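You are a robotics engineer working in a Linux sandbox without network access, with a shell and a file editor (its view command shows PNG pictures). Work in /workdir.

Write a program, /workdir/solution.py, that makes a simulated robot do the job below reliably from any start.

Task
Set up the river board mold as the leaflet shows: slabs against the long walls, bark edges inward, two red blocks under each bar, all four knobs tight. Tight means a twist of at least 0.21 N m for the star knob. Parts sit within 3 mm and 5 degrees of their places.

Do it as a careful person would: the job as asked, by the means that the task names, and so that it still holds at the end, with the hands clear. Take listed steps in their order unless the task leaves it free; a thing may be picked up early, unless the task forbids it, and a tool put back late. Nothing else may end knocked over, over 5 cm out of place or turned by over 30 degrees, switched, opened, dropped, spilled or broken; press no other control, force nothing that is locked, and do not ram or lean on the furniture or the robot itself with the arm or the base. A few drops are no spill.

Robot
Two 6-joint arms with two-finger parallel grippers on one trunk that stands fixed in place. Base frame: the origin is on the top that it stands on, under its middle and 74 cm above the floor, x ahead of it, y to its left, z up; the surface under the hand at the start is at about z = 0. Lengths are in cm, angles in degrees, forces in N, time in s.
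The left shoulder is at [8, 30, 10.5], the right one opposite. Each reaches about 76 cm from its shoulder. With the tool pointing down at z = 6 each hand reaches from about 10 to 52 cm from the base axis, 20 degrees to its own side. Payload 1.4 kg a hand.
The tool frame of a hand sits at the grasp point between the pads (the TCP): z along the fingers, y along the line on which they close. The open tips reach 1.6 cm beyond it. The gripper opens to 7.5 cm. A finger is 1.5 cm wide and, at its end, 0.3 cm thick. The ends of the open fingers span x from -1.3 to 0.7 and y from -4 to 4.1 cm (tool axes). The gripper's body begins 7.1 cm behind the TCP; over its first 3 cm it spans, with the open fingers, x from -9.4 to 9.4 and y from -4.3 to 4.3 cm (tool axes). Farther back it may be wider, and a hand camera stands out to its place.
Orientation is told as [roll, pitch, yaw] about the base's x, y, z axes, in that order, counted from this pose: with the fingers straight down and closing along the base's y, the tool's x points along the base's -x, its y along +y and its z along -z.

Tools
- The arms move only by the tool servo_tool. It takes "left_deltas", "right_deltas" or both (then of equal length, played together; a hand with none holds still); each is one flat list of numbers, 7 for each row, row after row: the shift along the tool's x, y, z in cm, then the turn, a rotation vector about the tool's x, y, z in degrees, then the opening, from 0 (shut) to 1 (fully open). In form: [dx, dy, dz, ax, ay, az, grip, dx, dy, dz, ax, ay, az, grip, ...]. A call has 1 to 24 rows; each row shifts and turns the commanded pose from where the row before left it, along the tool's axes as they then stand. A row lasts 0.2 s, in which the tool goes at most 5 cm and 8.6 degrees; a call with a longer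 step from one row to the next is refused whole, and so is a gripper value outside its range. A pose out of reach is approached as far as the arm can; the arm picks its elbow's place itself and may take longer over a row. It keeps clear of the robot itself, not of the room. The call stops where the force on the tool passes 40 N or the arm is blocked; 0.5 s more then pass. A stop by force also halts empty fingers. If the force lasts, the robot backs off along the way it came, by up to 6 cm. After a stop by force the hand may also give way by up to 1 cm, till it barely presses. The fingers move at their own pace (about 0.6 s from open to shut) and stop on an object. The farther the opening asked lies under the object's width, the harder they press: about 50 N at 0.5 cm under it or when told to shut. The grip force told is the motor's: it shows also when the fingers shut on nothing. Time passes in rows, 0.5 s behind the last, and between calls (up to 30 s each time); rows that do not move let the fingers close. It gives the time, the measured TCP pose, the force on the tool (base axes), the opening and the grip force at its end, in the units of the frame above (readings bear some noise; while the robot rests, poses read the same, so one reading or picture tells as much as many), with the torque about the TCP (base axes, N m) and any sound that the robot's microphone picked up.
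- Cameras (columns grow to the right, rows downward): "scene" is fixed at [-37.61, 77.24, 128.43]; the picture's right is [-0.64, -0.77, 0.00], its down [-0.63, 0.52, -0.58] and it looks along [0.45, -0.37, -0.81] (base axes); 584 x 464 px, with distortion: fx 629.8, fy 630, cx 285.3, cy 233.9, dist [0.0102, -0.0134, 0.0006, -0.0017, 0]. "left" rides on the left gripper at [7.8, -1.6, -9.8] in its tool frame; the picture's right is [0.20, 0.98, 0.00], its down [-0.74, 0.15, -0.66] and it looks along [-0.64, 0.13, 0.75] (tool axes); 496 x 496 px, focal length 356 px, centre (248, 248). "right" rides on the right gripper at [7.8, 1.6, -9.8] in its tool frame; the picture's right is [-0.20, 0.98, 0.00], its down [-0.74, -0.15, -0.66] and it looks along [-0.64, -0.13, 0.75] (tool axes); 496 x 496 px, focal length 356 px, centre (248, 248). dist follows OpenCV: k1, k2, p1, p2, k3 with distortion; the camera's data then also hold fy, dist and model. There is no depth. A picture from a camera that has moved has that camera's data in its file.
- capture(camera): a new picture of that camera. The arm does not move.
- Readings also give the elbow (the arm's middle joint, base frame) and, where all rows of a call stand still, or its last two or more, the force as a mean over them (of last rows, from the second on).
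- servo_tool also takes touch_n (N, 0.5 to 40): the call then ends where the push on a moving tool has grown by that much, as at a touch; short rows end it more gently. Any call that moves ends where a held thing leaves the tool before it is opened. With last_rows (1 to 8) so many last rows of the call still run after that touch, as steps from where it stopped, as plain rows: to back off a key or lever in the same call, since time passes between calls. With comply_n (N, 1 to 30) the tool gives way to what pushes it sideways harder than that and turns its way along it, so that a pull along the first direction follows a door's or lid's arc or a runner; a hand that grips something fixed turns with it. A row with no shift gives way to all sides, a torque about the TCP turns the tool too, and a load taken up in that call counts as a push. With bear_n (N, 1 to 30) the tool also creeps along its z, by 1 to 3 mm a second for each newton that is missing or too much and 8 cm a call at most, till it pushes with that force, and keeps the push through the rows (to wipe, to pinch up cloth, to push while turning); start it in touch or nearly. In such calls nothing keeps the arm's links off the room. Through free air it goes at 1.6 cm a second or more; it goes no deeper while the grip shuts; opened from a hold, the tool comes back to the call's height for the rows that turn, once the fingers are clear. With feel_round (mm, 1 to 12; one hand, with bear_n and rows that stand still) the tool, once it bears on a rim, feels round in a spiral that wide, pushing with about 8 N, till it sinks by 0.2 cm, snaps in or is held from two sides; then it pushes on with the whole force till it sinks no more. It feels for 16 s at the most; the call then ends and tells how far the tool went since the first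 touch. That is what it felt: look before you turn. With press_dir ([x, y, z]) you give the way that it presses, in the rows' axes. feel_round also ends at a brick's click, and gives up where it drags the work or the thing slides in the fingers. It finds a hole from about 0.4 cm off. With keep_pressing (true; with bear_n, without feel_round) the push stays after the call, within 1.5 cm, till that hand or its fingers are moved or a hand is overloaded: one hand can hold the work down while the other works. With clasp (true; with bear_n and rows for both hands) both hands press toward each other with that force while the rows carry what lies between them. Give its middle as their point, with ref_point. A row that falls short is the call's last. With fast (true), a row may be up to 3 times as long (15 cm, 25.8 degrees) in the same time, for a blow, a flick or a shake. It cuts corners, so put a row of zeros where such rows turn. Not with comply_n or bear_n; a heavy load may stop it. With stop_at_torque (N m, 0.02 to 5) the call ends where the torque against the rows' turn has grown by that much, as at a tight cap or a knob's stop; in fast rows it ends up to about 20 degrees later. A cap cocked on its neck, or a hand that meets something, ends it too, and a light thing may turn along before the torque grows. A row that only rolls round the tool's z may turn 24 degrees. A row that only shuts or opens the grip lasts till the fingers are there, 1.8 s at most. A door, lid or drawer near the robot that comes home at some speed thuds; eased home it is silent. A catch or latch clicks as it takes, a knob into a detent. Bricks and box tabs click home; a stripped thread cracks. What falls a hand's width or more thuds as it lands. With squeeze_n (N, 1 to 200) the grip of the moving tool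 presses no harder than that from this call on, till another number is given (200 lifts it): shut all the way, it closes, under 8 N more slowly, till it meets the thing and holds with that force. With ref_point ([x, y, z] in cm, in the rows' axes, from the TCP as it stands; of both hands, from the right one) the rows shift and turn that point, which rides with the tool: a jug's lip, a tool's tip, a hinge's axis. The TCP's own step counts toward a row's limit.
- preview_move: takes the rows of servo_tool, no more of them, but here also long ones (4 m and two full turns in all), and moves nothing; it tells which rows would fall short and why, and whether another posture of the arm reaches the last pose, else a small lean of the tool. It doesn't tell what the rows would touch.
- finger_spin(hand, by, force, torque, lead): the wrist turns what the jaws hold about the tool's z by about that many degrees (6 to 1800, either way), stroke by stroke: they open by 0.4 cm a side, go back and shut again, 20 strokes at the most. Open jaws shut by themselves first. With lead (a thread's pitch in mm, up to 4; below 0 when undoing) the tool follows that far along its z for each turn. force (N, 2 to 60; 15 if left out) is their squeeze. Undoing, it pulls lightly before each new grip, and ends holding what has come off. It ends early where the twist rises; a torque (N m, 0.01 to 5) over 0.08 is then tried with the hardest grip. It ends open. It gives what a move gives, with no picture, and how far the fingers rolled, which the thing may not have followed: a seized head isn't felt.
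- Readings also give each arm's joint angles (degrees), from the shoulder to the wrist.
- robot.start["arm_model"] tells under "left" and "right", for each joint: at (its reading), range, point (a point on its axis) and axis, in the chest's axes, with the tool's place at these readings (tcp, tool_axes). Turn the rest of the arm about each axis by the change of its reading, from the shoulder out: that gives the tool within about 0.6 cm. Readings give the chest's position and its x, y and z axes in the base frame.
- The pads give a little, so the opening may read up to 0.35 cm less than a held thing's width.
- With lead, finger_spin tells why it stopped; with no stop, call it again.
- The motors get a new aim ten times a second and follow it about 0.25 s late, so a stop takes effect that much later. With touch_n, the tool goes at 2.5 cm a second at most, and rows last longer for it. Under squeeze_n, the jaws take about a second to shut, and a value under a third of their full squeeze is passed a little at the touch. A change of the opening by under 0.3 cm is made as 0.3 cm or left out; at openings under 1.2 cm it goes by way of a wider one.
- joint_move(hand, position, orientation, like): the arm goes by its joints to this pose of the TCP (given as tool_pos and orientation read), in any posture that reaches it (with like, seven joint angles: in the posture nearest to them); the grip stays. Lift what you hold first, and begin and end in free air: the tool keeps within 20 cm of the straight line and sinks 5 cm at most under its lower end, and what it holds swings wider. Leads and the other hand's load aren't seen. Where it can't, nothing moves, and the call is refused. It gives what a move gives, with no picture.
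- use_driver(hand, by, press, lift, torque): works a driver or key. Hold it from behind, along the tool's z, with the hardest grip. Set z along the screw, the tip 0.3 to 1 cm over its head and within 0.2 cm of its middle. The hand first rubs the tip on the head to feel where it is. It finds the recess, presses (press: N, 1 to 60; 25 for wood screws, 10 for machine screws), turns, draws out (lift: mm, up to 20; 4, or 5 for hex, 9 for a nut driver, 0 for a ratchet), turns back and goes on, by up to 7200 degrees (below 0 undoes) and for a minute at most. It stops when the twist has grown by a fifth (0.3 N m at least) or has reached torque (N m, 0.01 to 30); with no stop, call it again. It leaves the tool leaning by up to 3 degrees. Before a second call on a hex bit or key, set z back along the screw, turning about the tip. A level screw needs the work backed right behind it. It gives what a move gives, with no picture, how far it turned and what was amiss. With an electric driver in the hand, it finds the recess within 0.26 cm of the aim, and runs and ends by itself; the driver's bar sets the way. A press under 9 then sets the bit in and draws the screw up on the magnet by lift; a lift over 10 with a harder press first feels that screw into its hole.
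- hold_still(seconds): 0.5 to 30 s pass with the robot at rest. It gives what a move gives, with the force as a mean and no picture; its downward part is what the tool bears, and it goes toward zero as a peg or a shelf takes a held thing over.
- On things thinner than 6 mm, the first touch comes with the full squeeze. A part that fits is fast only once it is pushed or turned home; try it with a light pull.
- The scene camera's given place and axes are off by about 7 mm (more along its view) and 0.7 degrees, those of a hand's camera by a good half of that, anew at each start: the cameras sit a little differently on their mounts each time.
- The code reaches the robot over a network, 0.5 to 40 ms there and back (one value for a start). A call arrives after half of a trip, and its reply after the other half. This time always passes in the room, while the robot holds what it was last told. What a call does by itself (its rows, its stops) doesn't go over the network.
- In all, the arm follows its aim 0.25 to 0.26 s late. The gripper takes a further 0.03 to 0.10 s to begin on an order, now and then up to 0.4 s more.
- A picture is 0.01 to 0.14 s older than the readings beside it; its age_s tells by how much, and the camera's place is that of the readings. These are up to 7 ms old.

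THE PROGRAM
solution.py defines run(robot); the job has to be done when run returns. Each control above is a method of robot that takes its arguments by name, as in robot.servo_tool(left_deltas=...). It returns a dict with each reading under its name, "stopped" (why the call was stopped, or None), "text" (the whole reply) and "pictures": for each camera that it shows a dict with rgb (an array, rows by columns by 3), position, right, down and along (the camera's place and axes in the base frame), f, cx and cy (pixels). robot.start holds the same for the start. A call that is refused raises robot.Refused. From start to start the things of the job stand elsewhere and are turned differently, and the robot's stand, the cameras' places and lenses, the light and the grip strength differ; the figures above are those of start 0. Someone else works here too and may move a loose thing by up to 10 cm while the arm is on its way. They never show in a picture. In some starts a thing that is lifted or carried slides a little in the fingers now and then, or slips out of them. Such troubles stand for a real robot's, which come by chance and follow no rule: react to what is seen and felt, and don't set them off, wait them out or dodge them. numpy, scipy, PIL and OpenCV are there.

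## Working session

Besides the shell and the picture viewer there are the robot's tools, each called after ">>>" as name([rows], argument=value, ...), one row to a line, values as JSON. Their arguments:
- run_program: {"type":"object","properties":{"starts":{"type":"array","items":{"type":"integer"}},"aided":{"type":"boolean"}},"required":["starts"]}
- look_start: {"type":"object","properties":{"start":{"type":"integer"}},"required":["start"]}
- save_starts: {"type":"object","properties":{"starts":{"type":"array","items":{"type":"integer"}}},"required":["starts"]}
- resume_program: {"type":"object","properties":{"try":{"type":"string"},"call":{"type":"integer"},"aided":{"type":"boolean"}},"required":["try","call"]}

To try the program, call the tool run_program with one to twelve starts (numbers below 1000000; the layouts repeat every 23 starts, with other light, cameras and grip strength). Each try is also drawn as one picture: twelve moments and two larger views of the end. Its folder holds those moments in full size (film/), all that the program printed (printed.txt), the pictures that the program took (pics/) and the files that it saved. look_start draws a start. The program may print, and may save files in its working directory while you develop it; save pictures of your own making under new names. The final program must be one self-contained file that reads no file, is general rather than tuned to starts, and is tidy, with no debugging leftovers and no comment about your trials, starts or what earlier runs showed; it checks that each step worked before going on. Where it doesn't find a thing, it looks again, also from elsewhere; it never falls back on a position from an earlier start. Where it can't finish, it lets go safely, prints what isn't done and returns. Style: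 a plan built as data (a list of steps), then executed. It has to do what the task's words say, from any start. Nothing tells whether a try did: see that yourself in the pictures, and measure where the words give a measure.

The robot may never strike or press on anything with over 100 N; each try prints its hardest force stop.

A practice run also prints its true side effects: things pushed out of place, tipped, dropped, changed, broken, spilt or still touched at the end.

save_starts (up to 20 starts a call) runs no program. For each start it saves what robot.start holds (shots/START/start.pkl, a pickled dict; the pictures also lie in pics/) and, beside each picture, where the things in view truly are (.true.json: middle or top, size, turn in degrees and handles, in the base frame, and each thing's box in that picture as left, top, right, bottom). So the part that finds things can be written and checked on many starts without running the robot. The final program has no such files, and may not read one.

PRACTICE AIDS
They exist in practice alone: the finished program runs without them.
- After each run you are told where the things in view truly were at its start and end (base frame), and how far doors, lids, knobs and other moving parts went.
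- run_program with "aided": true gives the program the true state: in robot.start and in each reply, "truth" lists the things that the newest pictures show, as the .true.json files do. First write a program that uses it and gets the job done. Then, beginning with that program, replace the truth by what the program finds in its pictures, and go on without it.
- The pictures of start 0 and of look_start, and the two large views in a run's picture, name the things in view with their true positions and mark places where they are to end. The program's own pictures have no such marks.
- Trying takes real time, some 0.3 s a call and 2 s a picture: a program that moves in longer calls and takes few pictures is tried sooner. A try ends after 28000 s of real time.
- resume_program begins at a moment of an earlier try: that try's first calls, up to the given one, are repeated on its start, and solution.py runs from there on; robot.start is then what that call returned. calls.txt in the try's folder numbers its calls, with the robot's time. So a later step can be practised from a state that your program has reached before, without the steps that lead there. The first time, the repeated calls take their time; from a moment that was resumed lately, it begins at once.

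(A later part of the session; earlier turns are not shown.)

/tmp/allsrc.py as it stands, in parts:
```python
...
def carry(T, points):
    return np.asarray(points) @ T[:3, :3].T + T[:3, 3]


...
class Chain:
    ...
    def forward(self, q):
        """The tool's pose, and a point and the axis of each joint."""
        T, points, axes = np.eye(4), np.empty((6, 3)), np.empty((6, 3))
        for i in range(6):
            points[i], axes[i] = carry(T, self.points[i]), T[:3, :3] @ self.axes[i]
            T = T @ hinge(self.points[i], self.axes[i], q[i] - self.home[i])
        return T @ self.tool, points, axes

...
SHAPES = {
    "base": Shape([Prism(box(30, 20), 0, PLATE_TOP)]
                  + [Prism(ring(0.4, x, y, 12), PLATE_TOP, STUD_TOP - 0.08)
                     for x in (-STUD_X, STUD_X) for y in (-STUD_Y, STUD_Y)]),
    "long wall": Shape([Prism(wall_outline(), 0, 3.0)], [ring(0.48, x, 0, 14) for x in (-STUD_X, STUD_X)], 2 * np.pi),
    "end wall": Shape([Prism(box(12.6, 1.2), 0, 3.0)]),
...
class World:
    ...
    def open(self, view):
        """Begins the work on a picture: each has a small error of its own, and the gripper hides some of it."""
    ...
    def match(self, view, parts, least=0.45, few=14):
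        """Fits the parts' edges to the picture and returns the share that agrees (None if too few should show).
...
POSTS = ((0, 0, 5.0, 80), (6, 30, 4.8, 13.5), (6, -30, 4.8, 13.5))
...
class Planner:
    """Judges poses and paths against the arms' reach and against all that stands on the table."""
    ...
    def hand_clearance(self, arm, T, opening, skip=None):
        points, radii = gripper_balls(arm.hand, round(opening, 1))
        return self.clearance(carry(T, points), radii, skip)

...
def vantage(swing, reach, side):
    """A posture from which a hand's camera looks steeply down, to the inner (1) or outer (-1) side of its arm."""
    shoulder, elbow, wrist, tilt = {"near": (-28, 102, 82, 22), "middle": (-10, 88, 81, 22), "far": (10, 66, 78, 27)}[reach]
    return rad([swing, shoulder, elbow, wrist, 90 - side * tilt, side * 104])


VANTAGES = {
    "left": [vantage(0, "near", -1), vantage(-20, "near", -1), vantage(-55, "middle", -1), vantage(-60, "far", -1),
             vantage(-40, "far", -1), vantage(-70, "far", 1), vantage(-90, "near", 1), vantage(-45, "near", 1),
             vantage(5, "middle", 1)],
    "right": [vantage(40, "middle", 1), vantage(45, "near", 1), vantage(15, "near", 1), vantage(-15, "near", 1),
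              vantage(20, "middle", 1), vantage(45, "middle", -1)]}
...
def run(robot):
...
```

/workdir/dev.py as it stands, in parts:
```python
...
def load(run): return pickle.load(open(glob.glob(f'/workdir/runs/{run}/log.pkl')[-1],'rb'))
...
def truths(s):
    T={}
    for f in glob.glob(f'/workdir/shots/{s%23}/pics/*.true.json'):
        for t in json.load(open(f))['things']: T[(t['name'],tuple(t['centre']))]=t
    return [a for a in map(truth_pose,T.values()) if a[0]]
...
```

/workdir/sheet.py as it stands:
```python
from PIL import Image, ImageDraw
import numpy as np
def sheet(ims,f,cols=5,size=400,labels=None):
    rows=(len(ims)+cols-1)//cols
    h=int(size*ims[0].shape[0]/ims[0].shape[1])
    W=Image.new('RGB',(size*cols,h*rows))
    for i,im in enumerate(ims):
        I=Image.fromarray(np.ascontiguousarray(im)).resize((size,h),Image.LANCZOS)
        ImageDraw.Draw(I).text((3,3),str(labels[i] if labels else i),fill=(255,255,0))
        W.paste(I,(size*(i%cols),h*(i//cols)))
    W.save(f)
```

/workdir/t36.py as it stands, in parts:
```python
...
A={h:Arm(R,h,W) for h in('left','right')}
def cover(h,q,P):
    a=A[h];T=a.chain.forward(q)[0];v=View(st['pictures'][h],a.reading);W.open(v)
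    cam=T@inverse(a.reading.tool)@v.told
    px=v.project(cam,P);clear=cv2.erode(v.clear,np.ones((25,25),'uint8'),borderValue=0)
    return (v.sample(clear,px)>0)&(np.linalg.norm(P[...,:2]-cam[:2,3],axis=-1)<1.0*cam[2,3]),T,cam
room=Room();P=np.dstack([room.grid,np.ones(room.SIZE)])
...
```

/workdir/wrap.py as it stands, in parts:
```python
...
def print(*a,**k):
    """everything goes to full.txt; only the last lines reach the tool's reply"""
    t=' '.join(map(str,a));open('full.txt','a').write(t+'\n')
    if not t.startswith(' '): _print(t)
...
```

View /workdir/view/a.png

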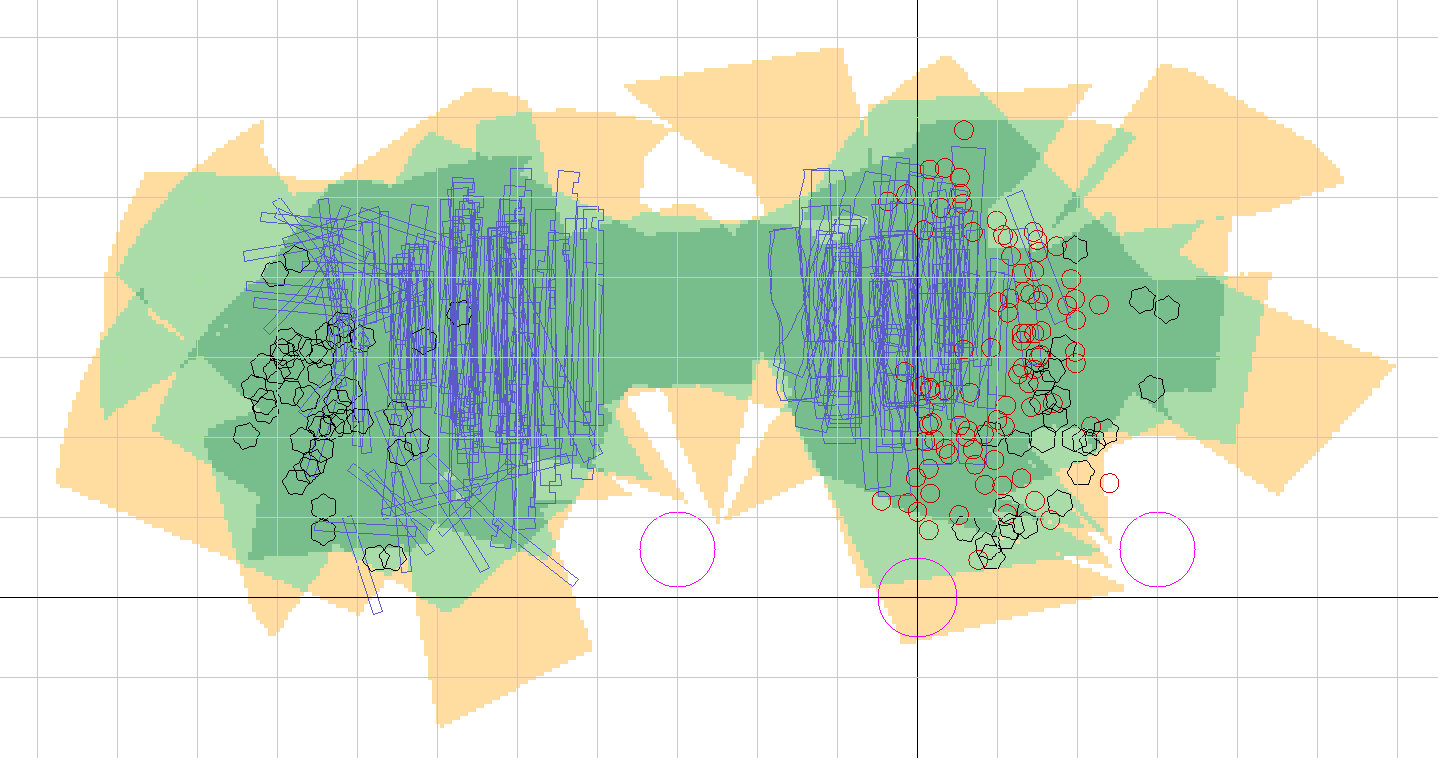

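```bash
cd /workdir && cat t22.py rp.py tab.py lg.sh t30.py t34.py; cp -r src src_bak3
```

```text
from dev import *
import zlib
def offline(run,n):
    g=dict(globals());g['RESUME']=None;src=open('wrap.py').read();exec(src[src.index('_BASE=[0]'):src.index('if RESUME:')].replace('_pk','pickle'),g)
    return g['restore'](None,open(glob.glob(f'/workdir/runs/{run}/state_{n}.pkl')[-1],'rb').read())
if __name__=='__main__':
    S=offline('015_start3',237);W=S.world;P=S.planner;part=W.parts[4];print(part.kind,numbers(W.place(part)),numbers(W.place(W.base)))
    print(len(P.takes(part)))
    for seat in PLAN[2].seats:
        for g in grasps(part,0):
            T=W.place(W.base)@seat@g;_,q,room=S.left.reckon(T)
            print(P.seat_ease(part,g,seat)[0],np.degrees(q),P.hand_clearance(S.left,T,3.67+.6,part))
"""usage: rp.py RUN i j k : overlays of pictures i j k (numbers among the captures) using the logged estimate"""
from dev import *
import zlib
def shots(run):
    L=load(run);st=unpack(L[0][2]);out=[]
    f=glob.glob(f'/workdir/runs/{run}/views.pkl')[-1]
    return L,pickle.load(open(f,'rb'))
def build(L,snap):
    i,hand,x,P,parts,rd=snap
    W=World(KIT);W.x=x;W.P=P.astype(float)
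    for p,(a,k) in zip(W.parts,parts): p.parent=W.parts[a] if isinstance(a,int) else a;p.known=k
    r=Reading.__new__(Reading);vars(r).update(rd)
    v=View(unpack(L[i][2])['pictures'][hand],r);x0=W.x.copy();P0=W.P.copy();W.open(v);W.x=x0;W.P=P0
    return W,v
if __name__=='__main__':
    L,S=shots(sys.argv[1]);print(len(S),[(k,s[0]) for k,s in enumerate(S)] if len(sys.argv)<3 else '')
    ims=[];ks=[int(a) for a in sys.argv[2:]]
    for k in ks: W,v=build(L,S[k]);ims.append(overlay(W,v))
    if ims: sheet(ims,'view/a.png',cols=min(3,len(ims)),size=992 if len(ims)==1 else 800 if len(ims)==2 else 620,labels=ks)
import sys,glob,re,numpy as np
np.set_printoptions(precision=1,suppress=True,linewidth=200)
num=lambda s:np.array([float(v) for v in re.findall(r'-?\d+\.?\d*(?:e-?\d+)?',s)])
for kind in sys.argv[2:]:
    print('==',kind)
    for f in sorted(glob.glob(f'runs/{sys.argv[1]}_*/full.txt'),key=lambda f:int(f.split('start')[1].split('/')[0])):
        out=[]
        for l in open(f):
            if l.startswith(' INSPECT') and kind in l:
                v=num(l);out.append('%4.1f %4.1f %4.1f'%tuple(v[:3])+(' |%4.1f %4.1f'%tuple(v[6:8]) if len(v)>6 else ''))
        print('%6s'%f.split('/')[1][9:],' ;  '.join(out))
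#!/bin/sh
# lg.sh RUN : condensed log
grep -v 'follow\|settle\|\[pic\|^  File\|^    [~a-z^]' runs/$1/full.txt | awk '!/^   held/ || prev ~ /^ pick/ {print} {prev=$0}' | cut -c1-${2:-110}
"""t30.py RUN a b : calls a..b with end poses"""
from dev import *
L=load(sys.argv[1])
a,b=int(sys.argv[2]),int(sys.argv[3])
for i in range(a,min(b+1,len(L))):
    n,k,r=L[i]
    if isinstance(r,str): print(i,n,'REFUSED',r[:100]);continue
    if n=='capture': print(i,'capture',k['camera'], sum(l[0]=='capture' for l in L[:i]));continue
    h='left' if 'left_deltas' in k else 'right'
    print(i,h[0],len(k.get(h+'_deltas',[]))//7,r[h+'_tool_pos'],r[h+'_orientation'],r[h+'_ft_force'],r[h+'_grip_width'],[round(v) for v in r[h+'_joint angles']],(r['stopped'] or '')[:150], r.get('sound') or '')
from t22 import *
def show(S,name='view/a.png'):
    R=S.room;im=np.full((*R.SIZE,3),255,'uint8');im[R.bare>0]=(200,220,255);im[R.gaps[R.LOW]<0]=(120,160,120);im[R.gaps[R.TALL]<0]=(200,60,60)
    im=cv2.resize(im,None,fx=4,fy=4,interpolation=0);px=lambda p:np.rint((p[...,:2]-R.ORIGIN)/R.STEP*4+2).astype('int32')
    for p in S.world.parts:
        if p.known and not isinstance(p.parent,str): cv2.polylines(im,[px(carry(S.world.place(p),np.c_[p.shape.outline,0*p.shape.outline[:,0]]))],True,(0,0,0),1)
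    for x,y,r,h in POSTS: cv2.circle(im,tuple(map(int,px(np.array([x,y])))),int(r*8),(255,0,255))
    im=np.ascontiguousarray(im.transpose(1,0,2)[::-1,::-1]);cv2.imwrite(name,im[...,::-1])
def why(S,part):
    P=S.planner;now=S.world.place(part);print(part.kind,numbers(now))
    for arm in S.arms.values():
        for pitch in PITCHES:
            o=[]
            for g in grasps(part,pitch):
                _,q,room=arm.reckon(now@g);op=HANDLING[part.kind].width+1.6
                o.append('%d/%.1f/%.1f'%(np.degrees(room),P.hand_clearance(arm,raised(now@g,.5),op,part),P.hand_clearance(arm,arm.truly(arm.lifted(q,3)),op,part)) if room>-.2 else '-')
            print(arm.hand,round(np.degrees(pitch)),' '.join(o),np.degrees(q).round() if len(o)<3 else '')
if __name__=='__main__':
    S=offline(sys.argv[1],int(sys.argv[2]));show(S)
    for p in S.world.parts:
        if p.kind==sys.argv[3] and p.parent is None and p.known: why(S,p);print(len(S.planner.takes(p)))
```

```bash
cd /workdir && cat > t37.py <<'E'
from t36 import *
want=np.zeros(room.SIZE,'uint8')
for s in range(23):
    for k,T in truths(s):
        o=SHAPES[k].outline;cv2.fillPoly(want,[np.rint((carry(T,np.c_[o,0*o[:,0]])[:,:2]-room.ORIGIN)/room.STEP).astype('int32')],1)
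d=cv2.distanceTransform(1-want,cv2.DIST_L2,5)*room.STEP
wt=np.clip(1-d/12,0,1)
for x,y,r,h in POSTS: wt[np.hypot(P[...,0]-x,P[...,1]-y)<r+1]=0
wt[P[...,0]<0]=0
n=sum(cover(h,q,P)[0].astype(int) for h in VANTAGES for q in VANTAGES[h])
pl=Planner(W,room,A)
C={}
for h in A:
    for sw in range(-110,111,10):
        for reach in('near','middle','far'):
            for side in(1,-1):
                q=vantage(sw,reach,side);c,T,cam=cover(h,q,P)
                if pl.hand_clearance(A[h],T,7.5)>6: C[h,sw,reach,side]=c
print('left',(wt*(n==0)).sum()/4)
for _ in range(7):
    g=wt*((n==0)+0.3*(n==1))
    k=max(C,key=lambda k:(g*C[k]).sum());n=n+C[k];print(k,(g*C[k]).sum()/4,(wt*(n==0)).sum()/4,A[k[0]].chain.forward(vantage(*k[1:]))[0][:3,3])
E
python3 t37.py
```

```text
left 528.3051
('right', 70, 'far', -1) 274.6448736682534 328.6853 [29.92  2.54 30.48]
('left', -20, 'far', -1) 127.23340833485125 254.55634 [38.53 53.94 30.48]
('left', 60, 'far', 1) 111.63783969134093 178.7657 [15.52 -9.23 30.48]
('right', 60, 'far', 1) 101.99105971008538 126.233665 [15.53  9.25 30.48]
('left', 40, 'far', -1) 57.837426182627674 103.98397 [42.98 13.8  30.48]
('left', -70, 'near', -1) 48.54069292992354 81.26516 [ 3.64 53.34 27.37]
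('right', 0, 'far', 1) 28.451203724741937 71.3176 [ 44.75 -18.63  30.48]
```

```bash
cd /workdir && grep -n "Trouble" runs/02[3-7]*/full.txt | cut -c1-220
```

```text
runs/023_start10/full.txt:366:Trouble with the block: the block is off its place
runs/023_start10/full.txt:484:Trouble with the block: the block is off its place
runs/023_start10/full.txt:505:Trouble with the block: the mold is not where it was
runs/023_start10/full.txt:531:Trouble with the block: the block does not show in the fingers
runs/023_start11/full.txt:192:Trouble with the walnut slab: the left arm was stopped: stopped in row 1 (left hand): the force on the tool passed its limit at 40 N (the readings are from after the stop); the commanded pos
runs/023_start11/full.txt:290:Trouble with the block: the block is off its place
runs/023_start11/full.txt:321:Trouble with the block: the block does not show in the fingers
runs/023_start11/full.txt:348:Trouble with the block: the block does not show in the fingers
runs/023_start11/full.txt:415:Trouble with the block: the block is off its place
runs/023_start11/full.txt:471:Trouble with the block: the block is off its place
runs/023_start11/full.txt:552:Trouble with the block: the block is off its place
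runs/023_start11/full.txt:621:Trouble with the block: the block does not show in the fingers
runs/023_start11/full.txt:679:Trouble with the block: the block is off its place
runs/023_start12/full.txt:376:Trouble with the block: the block is off its place
runs/023_start12/full.txt:385:Trouble with the block: the right arm was stopped: stopped in row 5 (right hand): the force on the tool passed its limit at 40 N (the readings are from after the stop); the commanded pose is
runs/023_start12/full.txt:419:Trouble with the block: the block does not show in the fingers
runs/023_start12/full.txt:477:Trouble with the block: the block is off its place
runs/023_start12/full.txt:501:Trouble with the block: the block does not show in the fingers
runs/023_start12/full.txt:564:Trouble with the block: the block does not show in the fingers
runs/023_start12/full.txt:589:Trouble with the block: the block does not show in the fingers
runs/023_start12/full.txt:614:Trouble with the block: the block does not show in the fingers
runs/023_start12/full.txt:676:Trouble with the block: the block does not show in the fingers
runs/023_start12/full.txt:733:Trouble with the block: the block is off its place
runs/023_start12/full.txt:756:Trouble with the block: the block does not show in the fingers
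runs/023_start12/full.txt:781:Trouble with the block: the block does not show in the fingers
runs/023_start13/full.txt:309:Trouble with the block: the block is not in the fingers
runs/023_start13/full.txt:364:Trouble with the block: the block is off its place
runs/023_start13/full.txt:378:Trouble with the block: the block is not in the fingers
runs/023_start13/full.txt:436:Trouble with the block: the block is off its place
runs/023_start13/full.txt:460:Trouble with the block: the block does not show in the fingers
runs/023_start13/full.txt:512:Trouble with the block: the block does not show in the fingers
runs/023_start13/full.txt:570:Trouble with the block: the block is off its place
runs/023_start13/full.txt:591:Trouble with the block: the block is not in the fingers
runs/023_start13/full.txt:640:Trouble with the block: the block does not show in the fingers
runs/023_start13/full.txt:665:Trouble with the block: the block does not show in the fingers
runs/023_start13/full.txt:728:Trouble with the block: the block is not in the fingers
runs/023_start13/full.txt:788:Trouble with the block: the block is off its place
runs/023_start13/full.txt:853:Trouble with the block: the block is not in the fingers
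runs/023_start13/full.txt:876:Trouble with the block: the block does not show in the fingers
runs/023_start13/full.txt:889:Trouble with the block: the block is not in the fingers
runs/023_start14/full.txt:331:Trouble with the block: the left arm was stopped: stopped in row 6 (left hand): the force on the tool passed its limit at 41 N (the readings are from after the stop); the commanded pose is n
runs/023_start14/full.txt:382:Trouble with the block: the block is off its place
runs/023_start14/full.txt:454:Trouble with the block: the block does not show in the fingers
runs/023_start14/full.txt:518:Trouble with the block: the block is off its place
runs/023_start14/full.txt:626:Trouble with the block: the block is off its place
runs/023_start15/full.txt:384:Trouble with the block: the block does not show in the fingers
runs/023_start15/full.txt:516:Trouble with the block: the block is off its place
runs/023_start15/full.txt:596:Trouble with the block: the block does not show in the fingers
runs/023_start15/full.txt:654:Trouble with the block: the block is off its place
runs/023_start15/full.txt:710:Trouble with the block: the block is off its place
runs/023_start15/full.txt:766:Trouble with the block: the block is off its place
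runs/023_start16/full.txt:213:Trouble with the end wall: the end wall does not go in
runs/023_start16/full.txt:494:Trouble with the block: the block is off its place
runs/023_start16/full.txt:599:Trouble with the block: the block is off its place
runs/023_start16/full.txt:648:Trouble with the block: the block does not show in the fingers
runs/023_start16/full.txt:672:Trouble with the block: the block does not show in the fingers
runs/023_start16/full.txt:697:Trouble with the block: the block does not show in the fingers
runs/023_start16/full.txt:757:Trouble with the block: the block is off its place
runs/023_start16/full.txt:814:Trouble with the block: the block is off its place
runs/023_start16/full.txt:880:Trouble with the block: the block is off its place
runs/023_start17/full.txt:62:Trouble with the long wall: the left arm was stopped: stopped in row 18 (left hand): the held thing left the tool; the commanded pose is now the measured one
runs/023_start17/full.txt:95:Trouble with the long wall: the long wall was not found
runs/023_start17/full.txt:128:Trouble with the long wall: the long wall was not found
runs/023_start17/full.txt:161:Trouble with the long wall: the long wall was not found
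runs/023_start17/full.txt:194:Trouble with the long wall: the long wall was not found
runs/023_start6/full.txt:325:Trouble with the block: the block is off its place
runs/023_start6/full.txt:380:Trouble with the block: the block is off its place
runs/023_start6/full.txt:435:Trouble with the block: the block is off its place
runs/023_start6/full.txt:476:Trouble with the block: the block does not show in the fingers
runs/023_start6/full.txt:518:Trouble with the block: the block does not show in the fingers
runs/023_start6/full.txt:682:Trouble with the block: the block is off its place
runs/023_start6/full.txt:736:Trouble with the block: the block is off its place
runs/023_start6/full.txt:760:Trouble with the block: the block does not show in the fingers
runs/023_start6/full.txt:817:Trouble with the block: the block is off its place
runs/023_start6/full.txt:867:Trouble with the block: the block does not show in the fingers
runs/023_start7/full.txt:53:Trouble with the long wall: the long wall is off its place
runs/023_start7/full.txt:155:Trouble with the long wall: the long wall does not go in
runs/023_start7/full.txt:440:Trouble with the block: the block does not show in the fingers
runs/023_start7/full.txt:466:Trouble with the block: the block does not show in the fingers
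runs/023_start7/full.txt:523:Trouble with the block: the block is off its place
runs/023_start7/full.txt:614:Trouble with the block: the block does not show in the fingers
runs/023_start7/full.txt:639:Trouble with the block: the block does not show in the fingers
runs/023_start7/full.txt:663:Trouble with the block: the block does not show in the fingers
runs/023_start7/full.txt:725:Trouble with the block: the block is off its place
runs/023_start7/full.txt:779:Trouble with the block: the block is off its place
runs/023_start7/full.txt:876:Trouble with the block: the block does not show in the fingers
runs/023_start7/full.txt:901:Trouble with the block: the block does not show in the fingers
runs/023_start7/full.txt:926:Trouble with the block: the block does not show in the fingers
runs/023_start7/full.txt:953:Trouble with the block: the block does not show in the fingers
runs/023_start8/full.txt:284:Trouble with the block: the block is off its place
runs/023_start8/full.txt:316:Trouble with the block: the block does not show in the fingers
runs/023_start8/full.txt:339:Trouble with the block: the block does not show in the fingers
runs/023_start8/full.txt:372:Trouble with the block: the block is off its place
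runs/023_start8/full.txt:459:Trouble with the block: the block does not show in the fingers
runs/023_start8/full.txt:522:Trouble with the block: the block is off its place
runs/023_start8/full.txt:584:Trouble with the block: the block is not in the fingers
runs/023_start8/full.txt:618:Trouble with the block: the block does not show in the fingers
runs/023_start8/full.txt:654:Trouble with the block: the block does not show in the fingers
runs/023_start8/full.txt:689:Trouble with the block: the block was not found
runs/023_start8/full.txt:720:Trouble with the block: the block does not show at its place
runs/023_start8/full.txt:753:Trouble with the block: the block was not found
runs/023_start9/full.txt:302:Trouble with the block: the block does not show in the fingers
runs/023_start9/full.txt:363:Trouble with the block: the block is off its place
runs/023_start9/full.txt:386:Trouble with the block: the block does not show in the fingers
runs/023_start9/full.txt:446:Trouble with the block: the block is off its place
runs/023_start9/full.txt:470:Trouble with the block: the block does not show in the fingers
runs/023_start9/full.txt:495:Trouble with the block: the block does not show in the fingers
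runs/023_start9/full.txt:548:Trouble with the block: the block is off its place
runs/023_start9/full.txt:597:Trouble with the block: the block is off its place
runs/023_start9/full.txt:655:Trouble with the block: the block is off its place
runs/023_start9/full.txt:714:Trouble with the block: the block is off its place
runs/023_start9/full.txt:768:Trouble with the block: the block is off its place
runs/023_start9/full.txt:823:Trouble with the block: the block is off its place
runs/023_start9/full.txt:846:Trouble with the block: the block does not show in the fingers
runs/023_start9/full.txt:906:Trouble with the block: the block is off its place
runs/023_start9/full.txt:960:Trouble with the block: the block is off its place
runs/023_start9/full.txt:1018:Trouble with the block: the block is off its place
runs/023_start9/full.txt:1050:Trouble with the block: the block does not show in the fingers
runs/023_start9/full.txt:1086:Trouble with the block: the block does not show in the fingers
runs/026_start18/full.txt:183:Trouble with the end wall: no way to carry the end wall was found
runs/026_start18/full.txt:186:Trouble with the end wall: no way to carry the end wall was found
runs/026_start18/full.txt:189:Trouble with the end wall: no way to carry the end wall was found
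runs/026_start18/full.txt:192:Trouble with the end wall: no way to carry the end wall was found
runs/026_start18/full.txt:195:Trouble with the end wall: no way to carry the end wall was found
runs/026_start2/full.txt:434:Trouble with the block: the block is off its place
runs/026_start20/full.txt:350:Trouble with the end wall: the end wall does not show in the fingers
runs/026_start20/full.txt:537:Trouble with the maple slab: the left arm was stopped: stopped in row 1 (left hand): the force on the tool passed its limit at 40 N (the readings are from after the stop); the commanded pose
runs/026_start20/full.txt:540:Trouble with the maple slab: no way to carry the maple slab was found
runs/026_start20/full.txt:543:Trouble with the maple slab: no way to carry the maple slab was found
runs/026_start20/full.txt:546:Trouble with the maple slab: no way to carry the maple slab was found
runs/026_start20/full.txt:549:Trouble with the maple slab: no way to carry the maple slab was found
runs/026_start5/full.txt:333:Trouble with the maple slab: the left arm was stopped: stopped in row 1 (left hand): the force on the tool passed its limit at 40 N (the readings are from after the stop); the commanded pose 
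runs/026_start5/full.txt:336:Trouble with the maple slab: no way to carry the maple slab was found
runs/026_start5/full.txt:339:Trouble with the maple slab: no way to carry the maple slab was found
runs/026_start5/full.txt:342:Trouble with the maple slab: no way to carry the maple slab was found
runs/026_start5/full.txt:345:Trouble with the maple slab: no way to carry the maple slab was found
runs/027_start0/full.txt:447:Trouble with the block: the block is off its place
runs/027_start0/full.txt:538:Trouble with the block: the block is off its place
runs/027_start0/full.txt:637:Trouble with the block: the block is off its place
runs/027_start21/full.txt:32:Trouble with the long wall: the left arm was stopped: stopped in row 6 (left hand): the held thing left the tool; the commanded pose is now the measured one
runs/027_start21/full.txt:517:Trouble with the block: the block is off its place
runs/027_start21/full.txt:577:Trouble with the block: the block is off its place
runs/027_start21/full.txt:621:Trouble with the block: the block is off its place
runs/027_start22/full.txt:633:Trouble with the block: no way to carry the block was found
runs/027_start22/full.txt:636:Trouble with the block: no way to carry the block was found
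runs/027_start22/full.txt:639:Trouble with the block: no way to carry the block was found
runs/027_start22/full.txt:642:Trouble with the block: no way to carry the block was found
runs/027_start22/full.txt:645:Trouble with the block: no way to carry the block was found
runs/027_start3/full.txt:661:Trouble with the block: the block is off its place
runs/027_start4/full.txt:522:Trouble with the block: the left arm was stopped: stopped in row 4 (left hand): the held thing left the tool; the commanded pose is now the measured one
runs/027_start5/full.txt:486:Trouble with the block: the block is off its place
```

```bash
cd /workdir && cat > t38.py <<'E'
import glob,re,sys,numpy as np,collections
np.set_printoptions(precision=2,suppress=True,linewidth=200)
D=collections.defaultdict(list)
for r in sys.argv[1:]:
  for f in glob.glob(f'runs/{r}_*/full.txt'):
    k=None
    for l in open(f):
        if l.startswith(' pick'): k=re.match(r' pick (.*) (left|right)',l).group(1)
        elif l.startswith('   held') and k: D[k].append([float(v) for v in re.findall(r'-?\d+\.?\d*',l)]);k=None
for k,v in D.items():
    v=np.array(v);o=np.sort(v[:,-1]);print(k,len(v),o[:5],np.median(o),o[-5:],'sd',v[:,:3].std(0))
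E
python3 t38.py 023 026 027; python3 t30.py 023_start17 30 48 | cut -c1-150; python3 t30.py 027_start21 22 40 | cut -c1-150
```

```text
long wall 67 [2.55 2.55 2.55 2.55 2.55] 2.56 [2.58 2.58 2.58 2.58 2.65] sd [0.1  0.04 0.19]
end wall 58 [1.09 1.09 1.09 1.09 1.1 ] 1.11 [1.12 1.12 1.12 1.12 1.13] sd [0.39 0.04 0.2 ]
walnut slab 24 [3.37 3.38 3.38 3.39 3.42] 3.44 [3.49 3.51 3.51 3.54 3.56] sd [0.93 0.27 0.13]
maple slab 30 [3.6  3.6  3.61 3.61 3.61] 3.62 [3.74 3.75 3.79 3.8  3.8 ] sd [0.46 0.26 0.18]
block 193 [1.92 2.1  2.11 2.12 2.13] 2.21 [2.23 2.23 2.23 2.34 2.35] sd [0.23 0.05 0.11]
bar 6 [2.12 2.12 2.13 2.13 2.15] 2.13 [2.12 2.13 2.13 2.15 2.15] sd [0.18 0.01 0.07]
knob 16 [2.77 2.81 2.84 2.84 2.85] 2.86 [2.89 2.89 2.89 2.89 2.89] sd [0.2  0.05 0.15]
30 r 8 [29.1, -25.47, 27.44] [20.3, 25.3, -109.1] [-0.3, 0.2, -1.7] 7.5 [-14, -28, 0, 102, 82, 68, 104]  
31 capture right 12
32 r 9 [29.52, -10.86, 27.96] [16.4, 25.3, -76.9] [-1.7, -1.5, -3.2] 7.5 [20, -10, 0, 88, 81, 68, 104]  
33 capture right 13
34 r 24 [29.85, -18.9, 24.66] [-21.5, -7.4, 84.5] [0.7, -0.2, -0.2] 7.5 [38, -10, 0, 88, 81, 100, -47]  
35 r 9 [33.61, -17.0, 27.98] [-16.9, 24.7, 140.5] [0.7, 0.5, 1.2] 7.5 [44, -10, 0, 88, 81, 112, -104]  
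36 capture right 14
37 r 19 [19.51, -49.48, 27.61] [-20.3, 25.7, 64.9] [2.0, 0.8, 2.7] 7.5 [-30, -27, 0, 101, 82, 112, -104]  
38 l 24 [23.71, 47.95, 7.14] [-1.9, 1.5, -4.7] [1.6, 0.0, 0.9] 5.6 [-39, 6, 0, 111, 66, 90, -43]  
39 l 1 [23.71, 47.95, 7.12] [-1.9, 1.5, -4.8] [0.4, 0.4, 1.1] 5.6 [-39, 6, 0, 111, 66, 90, -44]  
40 capture left 15
41 l 3 [23.78, 48.01, 3.53] [-1.8, 1.3, -4.9] [0.3, 0.7, 1.6] 5.6 [-39, 8, 0, 117, 57, 90, -44]  
42 l 12 [23.62, 48.13, 2.54] [-1.7, 2.2, -5.0] [-0.8, 0.1, 0.1] 5.6 [-39, 10, 0, 118, 55, 90, -44]  
43 l 1 [23.61, 48.16, 2.54] [-1.6, 2.2, -5.0] [-0.6, -1.2, 0.0] 2.58 [-39, 10, 0, 118, 55, 90, -44]  
44 l 1 [23.4, 48.05, 4.18] [-2.5, 3.1, -5.0] [-0.4, -1.3, -4.2] 2.58 [-39, 9, 0, 115, 60, 90, -44]  
45 capture left 16
46 l 13 [33.9, 34.39, 11.66] [-1.8, 2.8, -17.3] [-4.5, 0.4, -3.5] 2.58 [-6, 14, 0, 91, 78, 89, -23]  
47 capture left 17
48 l 13 [34.17, 34.31, 10.11] [-2.3, 3.0, -17.0] [1.8, 0.5, 0.0] 2.58 [-6, 15, 0, 93, 75, 89, -23]  
22 l 8 [29.74, 29.66, 27.5] [-20.9, 25.3, 119.0] [1.9, 0.2, 2.7] 7.49 [-24, -28, 0, 102, 81, 68, 104]  
23 r 24 [25.68, -15.01, 24.81] [22.9, -5.5, -28.3] [-1.9, -1.1, -2.1] 7.49 [22, -14, 0, 91, 82, 80, 52]  
24 r 8 [21.43, -4.17, 27.69] [16.4, 24.5, -56.5] [-0.6, -1.4, -1.9] 7.49 [40, -10, 0, 89, 82, 69, 104]  
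25 capture right 9
26 r 6 [14.05, -7.62, 27.67] [20.8, 25.5, -49.4] [1.7, 0.2, 2.2] 7.49 [45, -27, 0, 101, 82, 68, 104]  
27 capture right 10
28 r 8 [23.81, -14.65, 27.33] [20.5, 25.1, -79.4] [1.1, 0.8, 1.7] 7.49 [16, -28, 0, 102, 82, 68, 104]  
29 capture right 11
30 r 8 [29.07, -25.58, 27.16] [19.9, 25.1, -110.0] [0.2, 0.4, 0.2] 7.49 [-14, -28, 0, 102, 82, 69, 105]  
31 capture right 12
32 r 9 [29.2, -10.96, 27.82] [16.2, 25.4, -76.5] [-2.0, -1.8, -2.1] 7.49 [19, -11, 0, 89, 82, 68, 103]  
33 capture right 13
34 r 24 [29.85, -18.98, 24.41] [-21.2, -7.3, 84.6] [0.5, -1.2, -0.5] 7.49 [38, -10, 0, 88, 81, 99, -47]  
35 r 9 [33.53, -16.93, 27.73] [-16.9, 24.4, 140.7] [-0.9, -0.9, -1.1] 7.49 [44, -10, 0, 88, 81, 111, -104]  
36 capture right 14
37 r 19 [19.3, -49.41, 27.51] [-20.4, 25.6, 64.6] [1.6, 0.3, 1.8] 7.49 [-30, -28, 0, 102, 82, 112, -104]  
38 l 22 [33.93, 42.28, 6.55] [-2.8, -0.8, 3.7] [-1.5, -0.1, -0.8] 5.59 [-23, 18, 0, 98, 65, 87, -19]  
39 capture left 15
40 l 1 [34.18, 42.26, 6.66] [-2.4, -0.4, 2.6] [-2.0, -0.9, -0.7] 5.59 [-22, 18, 0, 97, 66, 88, -20]  
```

```bash
cd /workdir && for r in 023_start17 027_start21 027_start4; do python3 - $r <<'E'
from dev import *
import subprocess
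L=load(sys.argv[1])
i=next(i for i,l in enumerate(L) if isinstance(l[2],dict) and 'left the tool' in (l[2].get('stopped') or ''))
print(subprocess.run(['python3','t30.py',sys.argv[1],str(i-4),str(i)],capture_output=True,text=True).stdout.replace('the commanded pose is now the measured one',''))
E
done
```

```text
75 l 12 [23.97, 54.95, 2.41] [2.1, -1.0, 172.7] [-0.4, -0.1, -0.6] 5.57 [-62, 10, 0, 117, 55, 90, 111]  
76 l 1 [23.9, 54.94, 2.39] [2.2, -1.0, 172.7] [-0.7, -1.2, 0.6] 2.58 [-62, 10, 0, 117, 55, 90, 111]  
77 l 1 [23.77, 54.39, 3.9] [4.0, -1.6, 172.6] [-1.0, -1.3, -3.0] 2.58 [-62, 10, 0, 114, 61, 90, 111]  
78 capture left 25
79 l 24 [31.26, 43.16, 12.6] [3.4, 0.9, 112.1] [-0.7, 0.5, -1.4] 0.0 [-36, 8, 0, 97, 79, 90, 76] stopped in row 18 (left hand): the held thing left the tool;  

47 l 1 [34.29, 42.6, 2.38] [-2.2, -1.0, 2.8] [-0.3, -0.6, 0.9] 5.59 [-23, 21, 0, 103, 56, 88, -20]  
48 l 1 [34.28, 42.63, 2.39] [-2.2, -1.0, 2.8] [2.2, 0.1, 1.6] 2.57 [-23, 21, 0, 103, 56, 88, -20]  
49 l 1 [33.79, 42.43, 3.48] [-2.8, 0.8, 2.8] [-3.1, -2.4, -4.0] 2.57 [-23, 21, 0, 101, 60, 88, -20]  
50 capture left 16
51 l 7 [33.01, 36.13, 11.04] [-2.6, -1.0, 3.1] [-0.1, 0.0, 0.0] 0.0 [-13, 10, 0, 97, 73, 87, -10] stopped in row 6 (left hand): the held thing left the tool;  

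400 l 2 [42.58, -13.66, 4.21] [-1.1, -28.8, -61.0] [-3.7, 2.5, -0.5] 5.4 [49, 58, 0, 39, 55, 83, -11]  
401 l 1 [42.49, -13.63, 3.7] [-1.0, -28.4, -60.9] [1.6, -1.7, 0.7] 1.92 [49, 58, 0, 40, 54, 83, -11]  
402 l 3 [42.58, -13.75, 6.82] [-0.8, -29.5, -61.1] [-3.1, 3.4, -0.9] 1.92 [49, 60, 0, 30, 62, 83, -11]  
403 capture left 80
404 l 24 [43.68, -11.5, 12.49] [0.2, -33.5, -58.8] [-3.5, 1.9, -2.3] 0.0 [47, 52, 0, 33, 62, 84, -10] stopped in row 4 (left hand): the held thing left the tool;  
```

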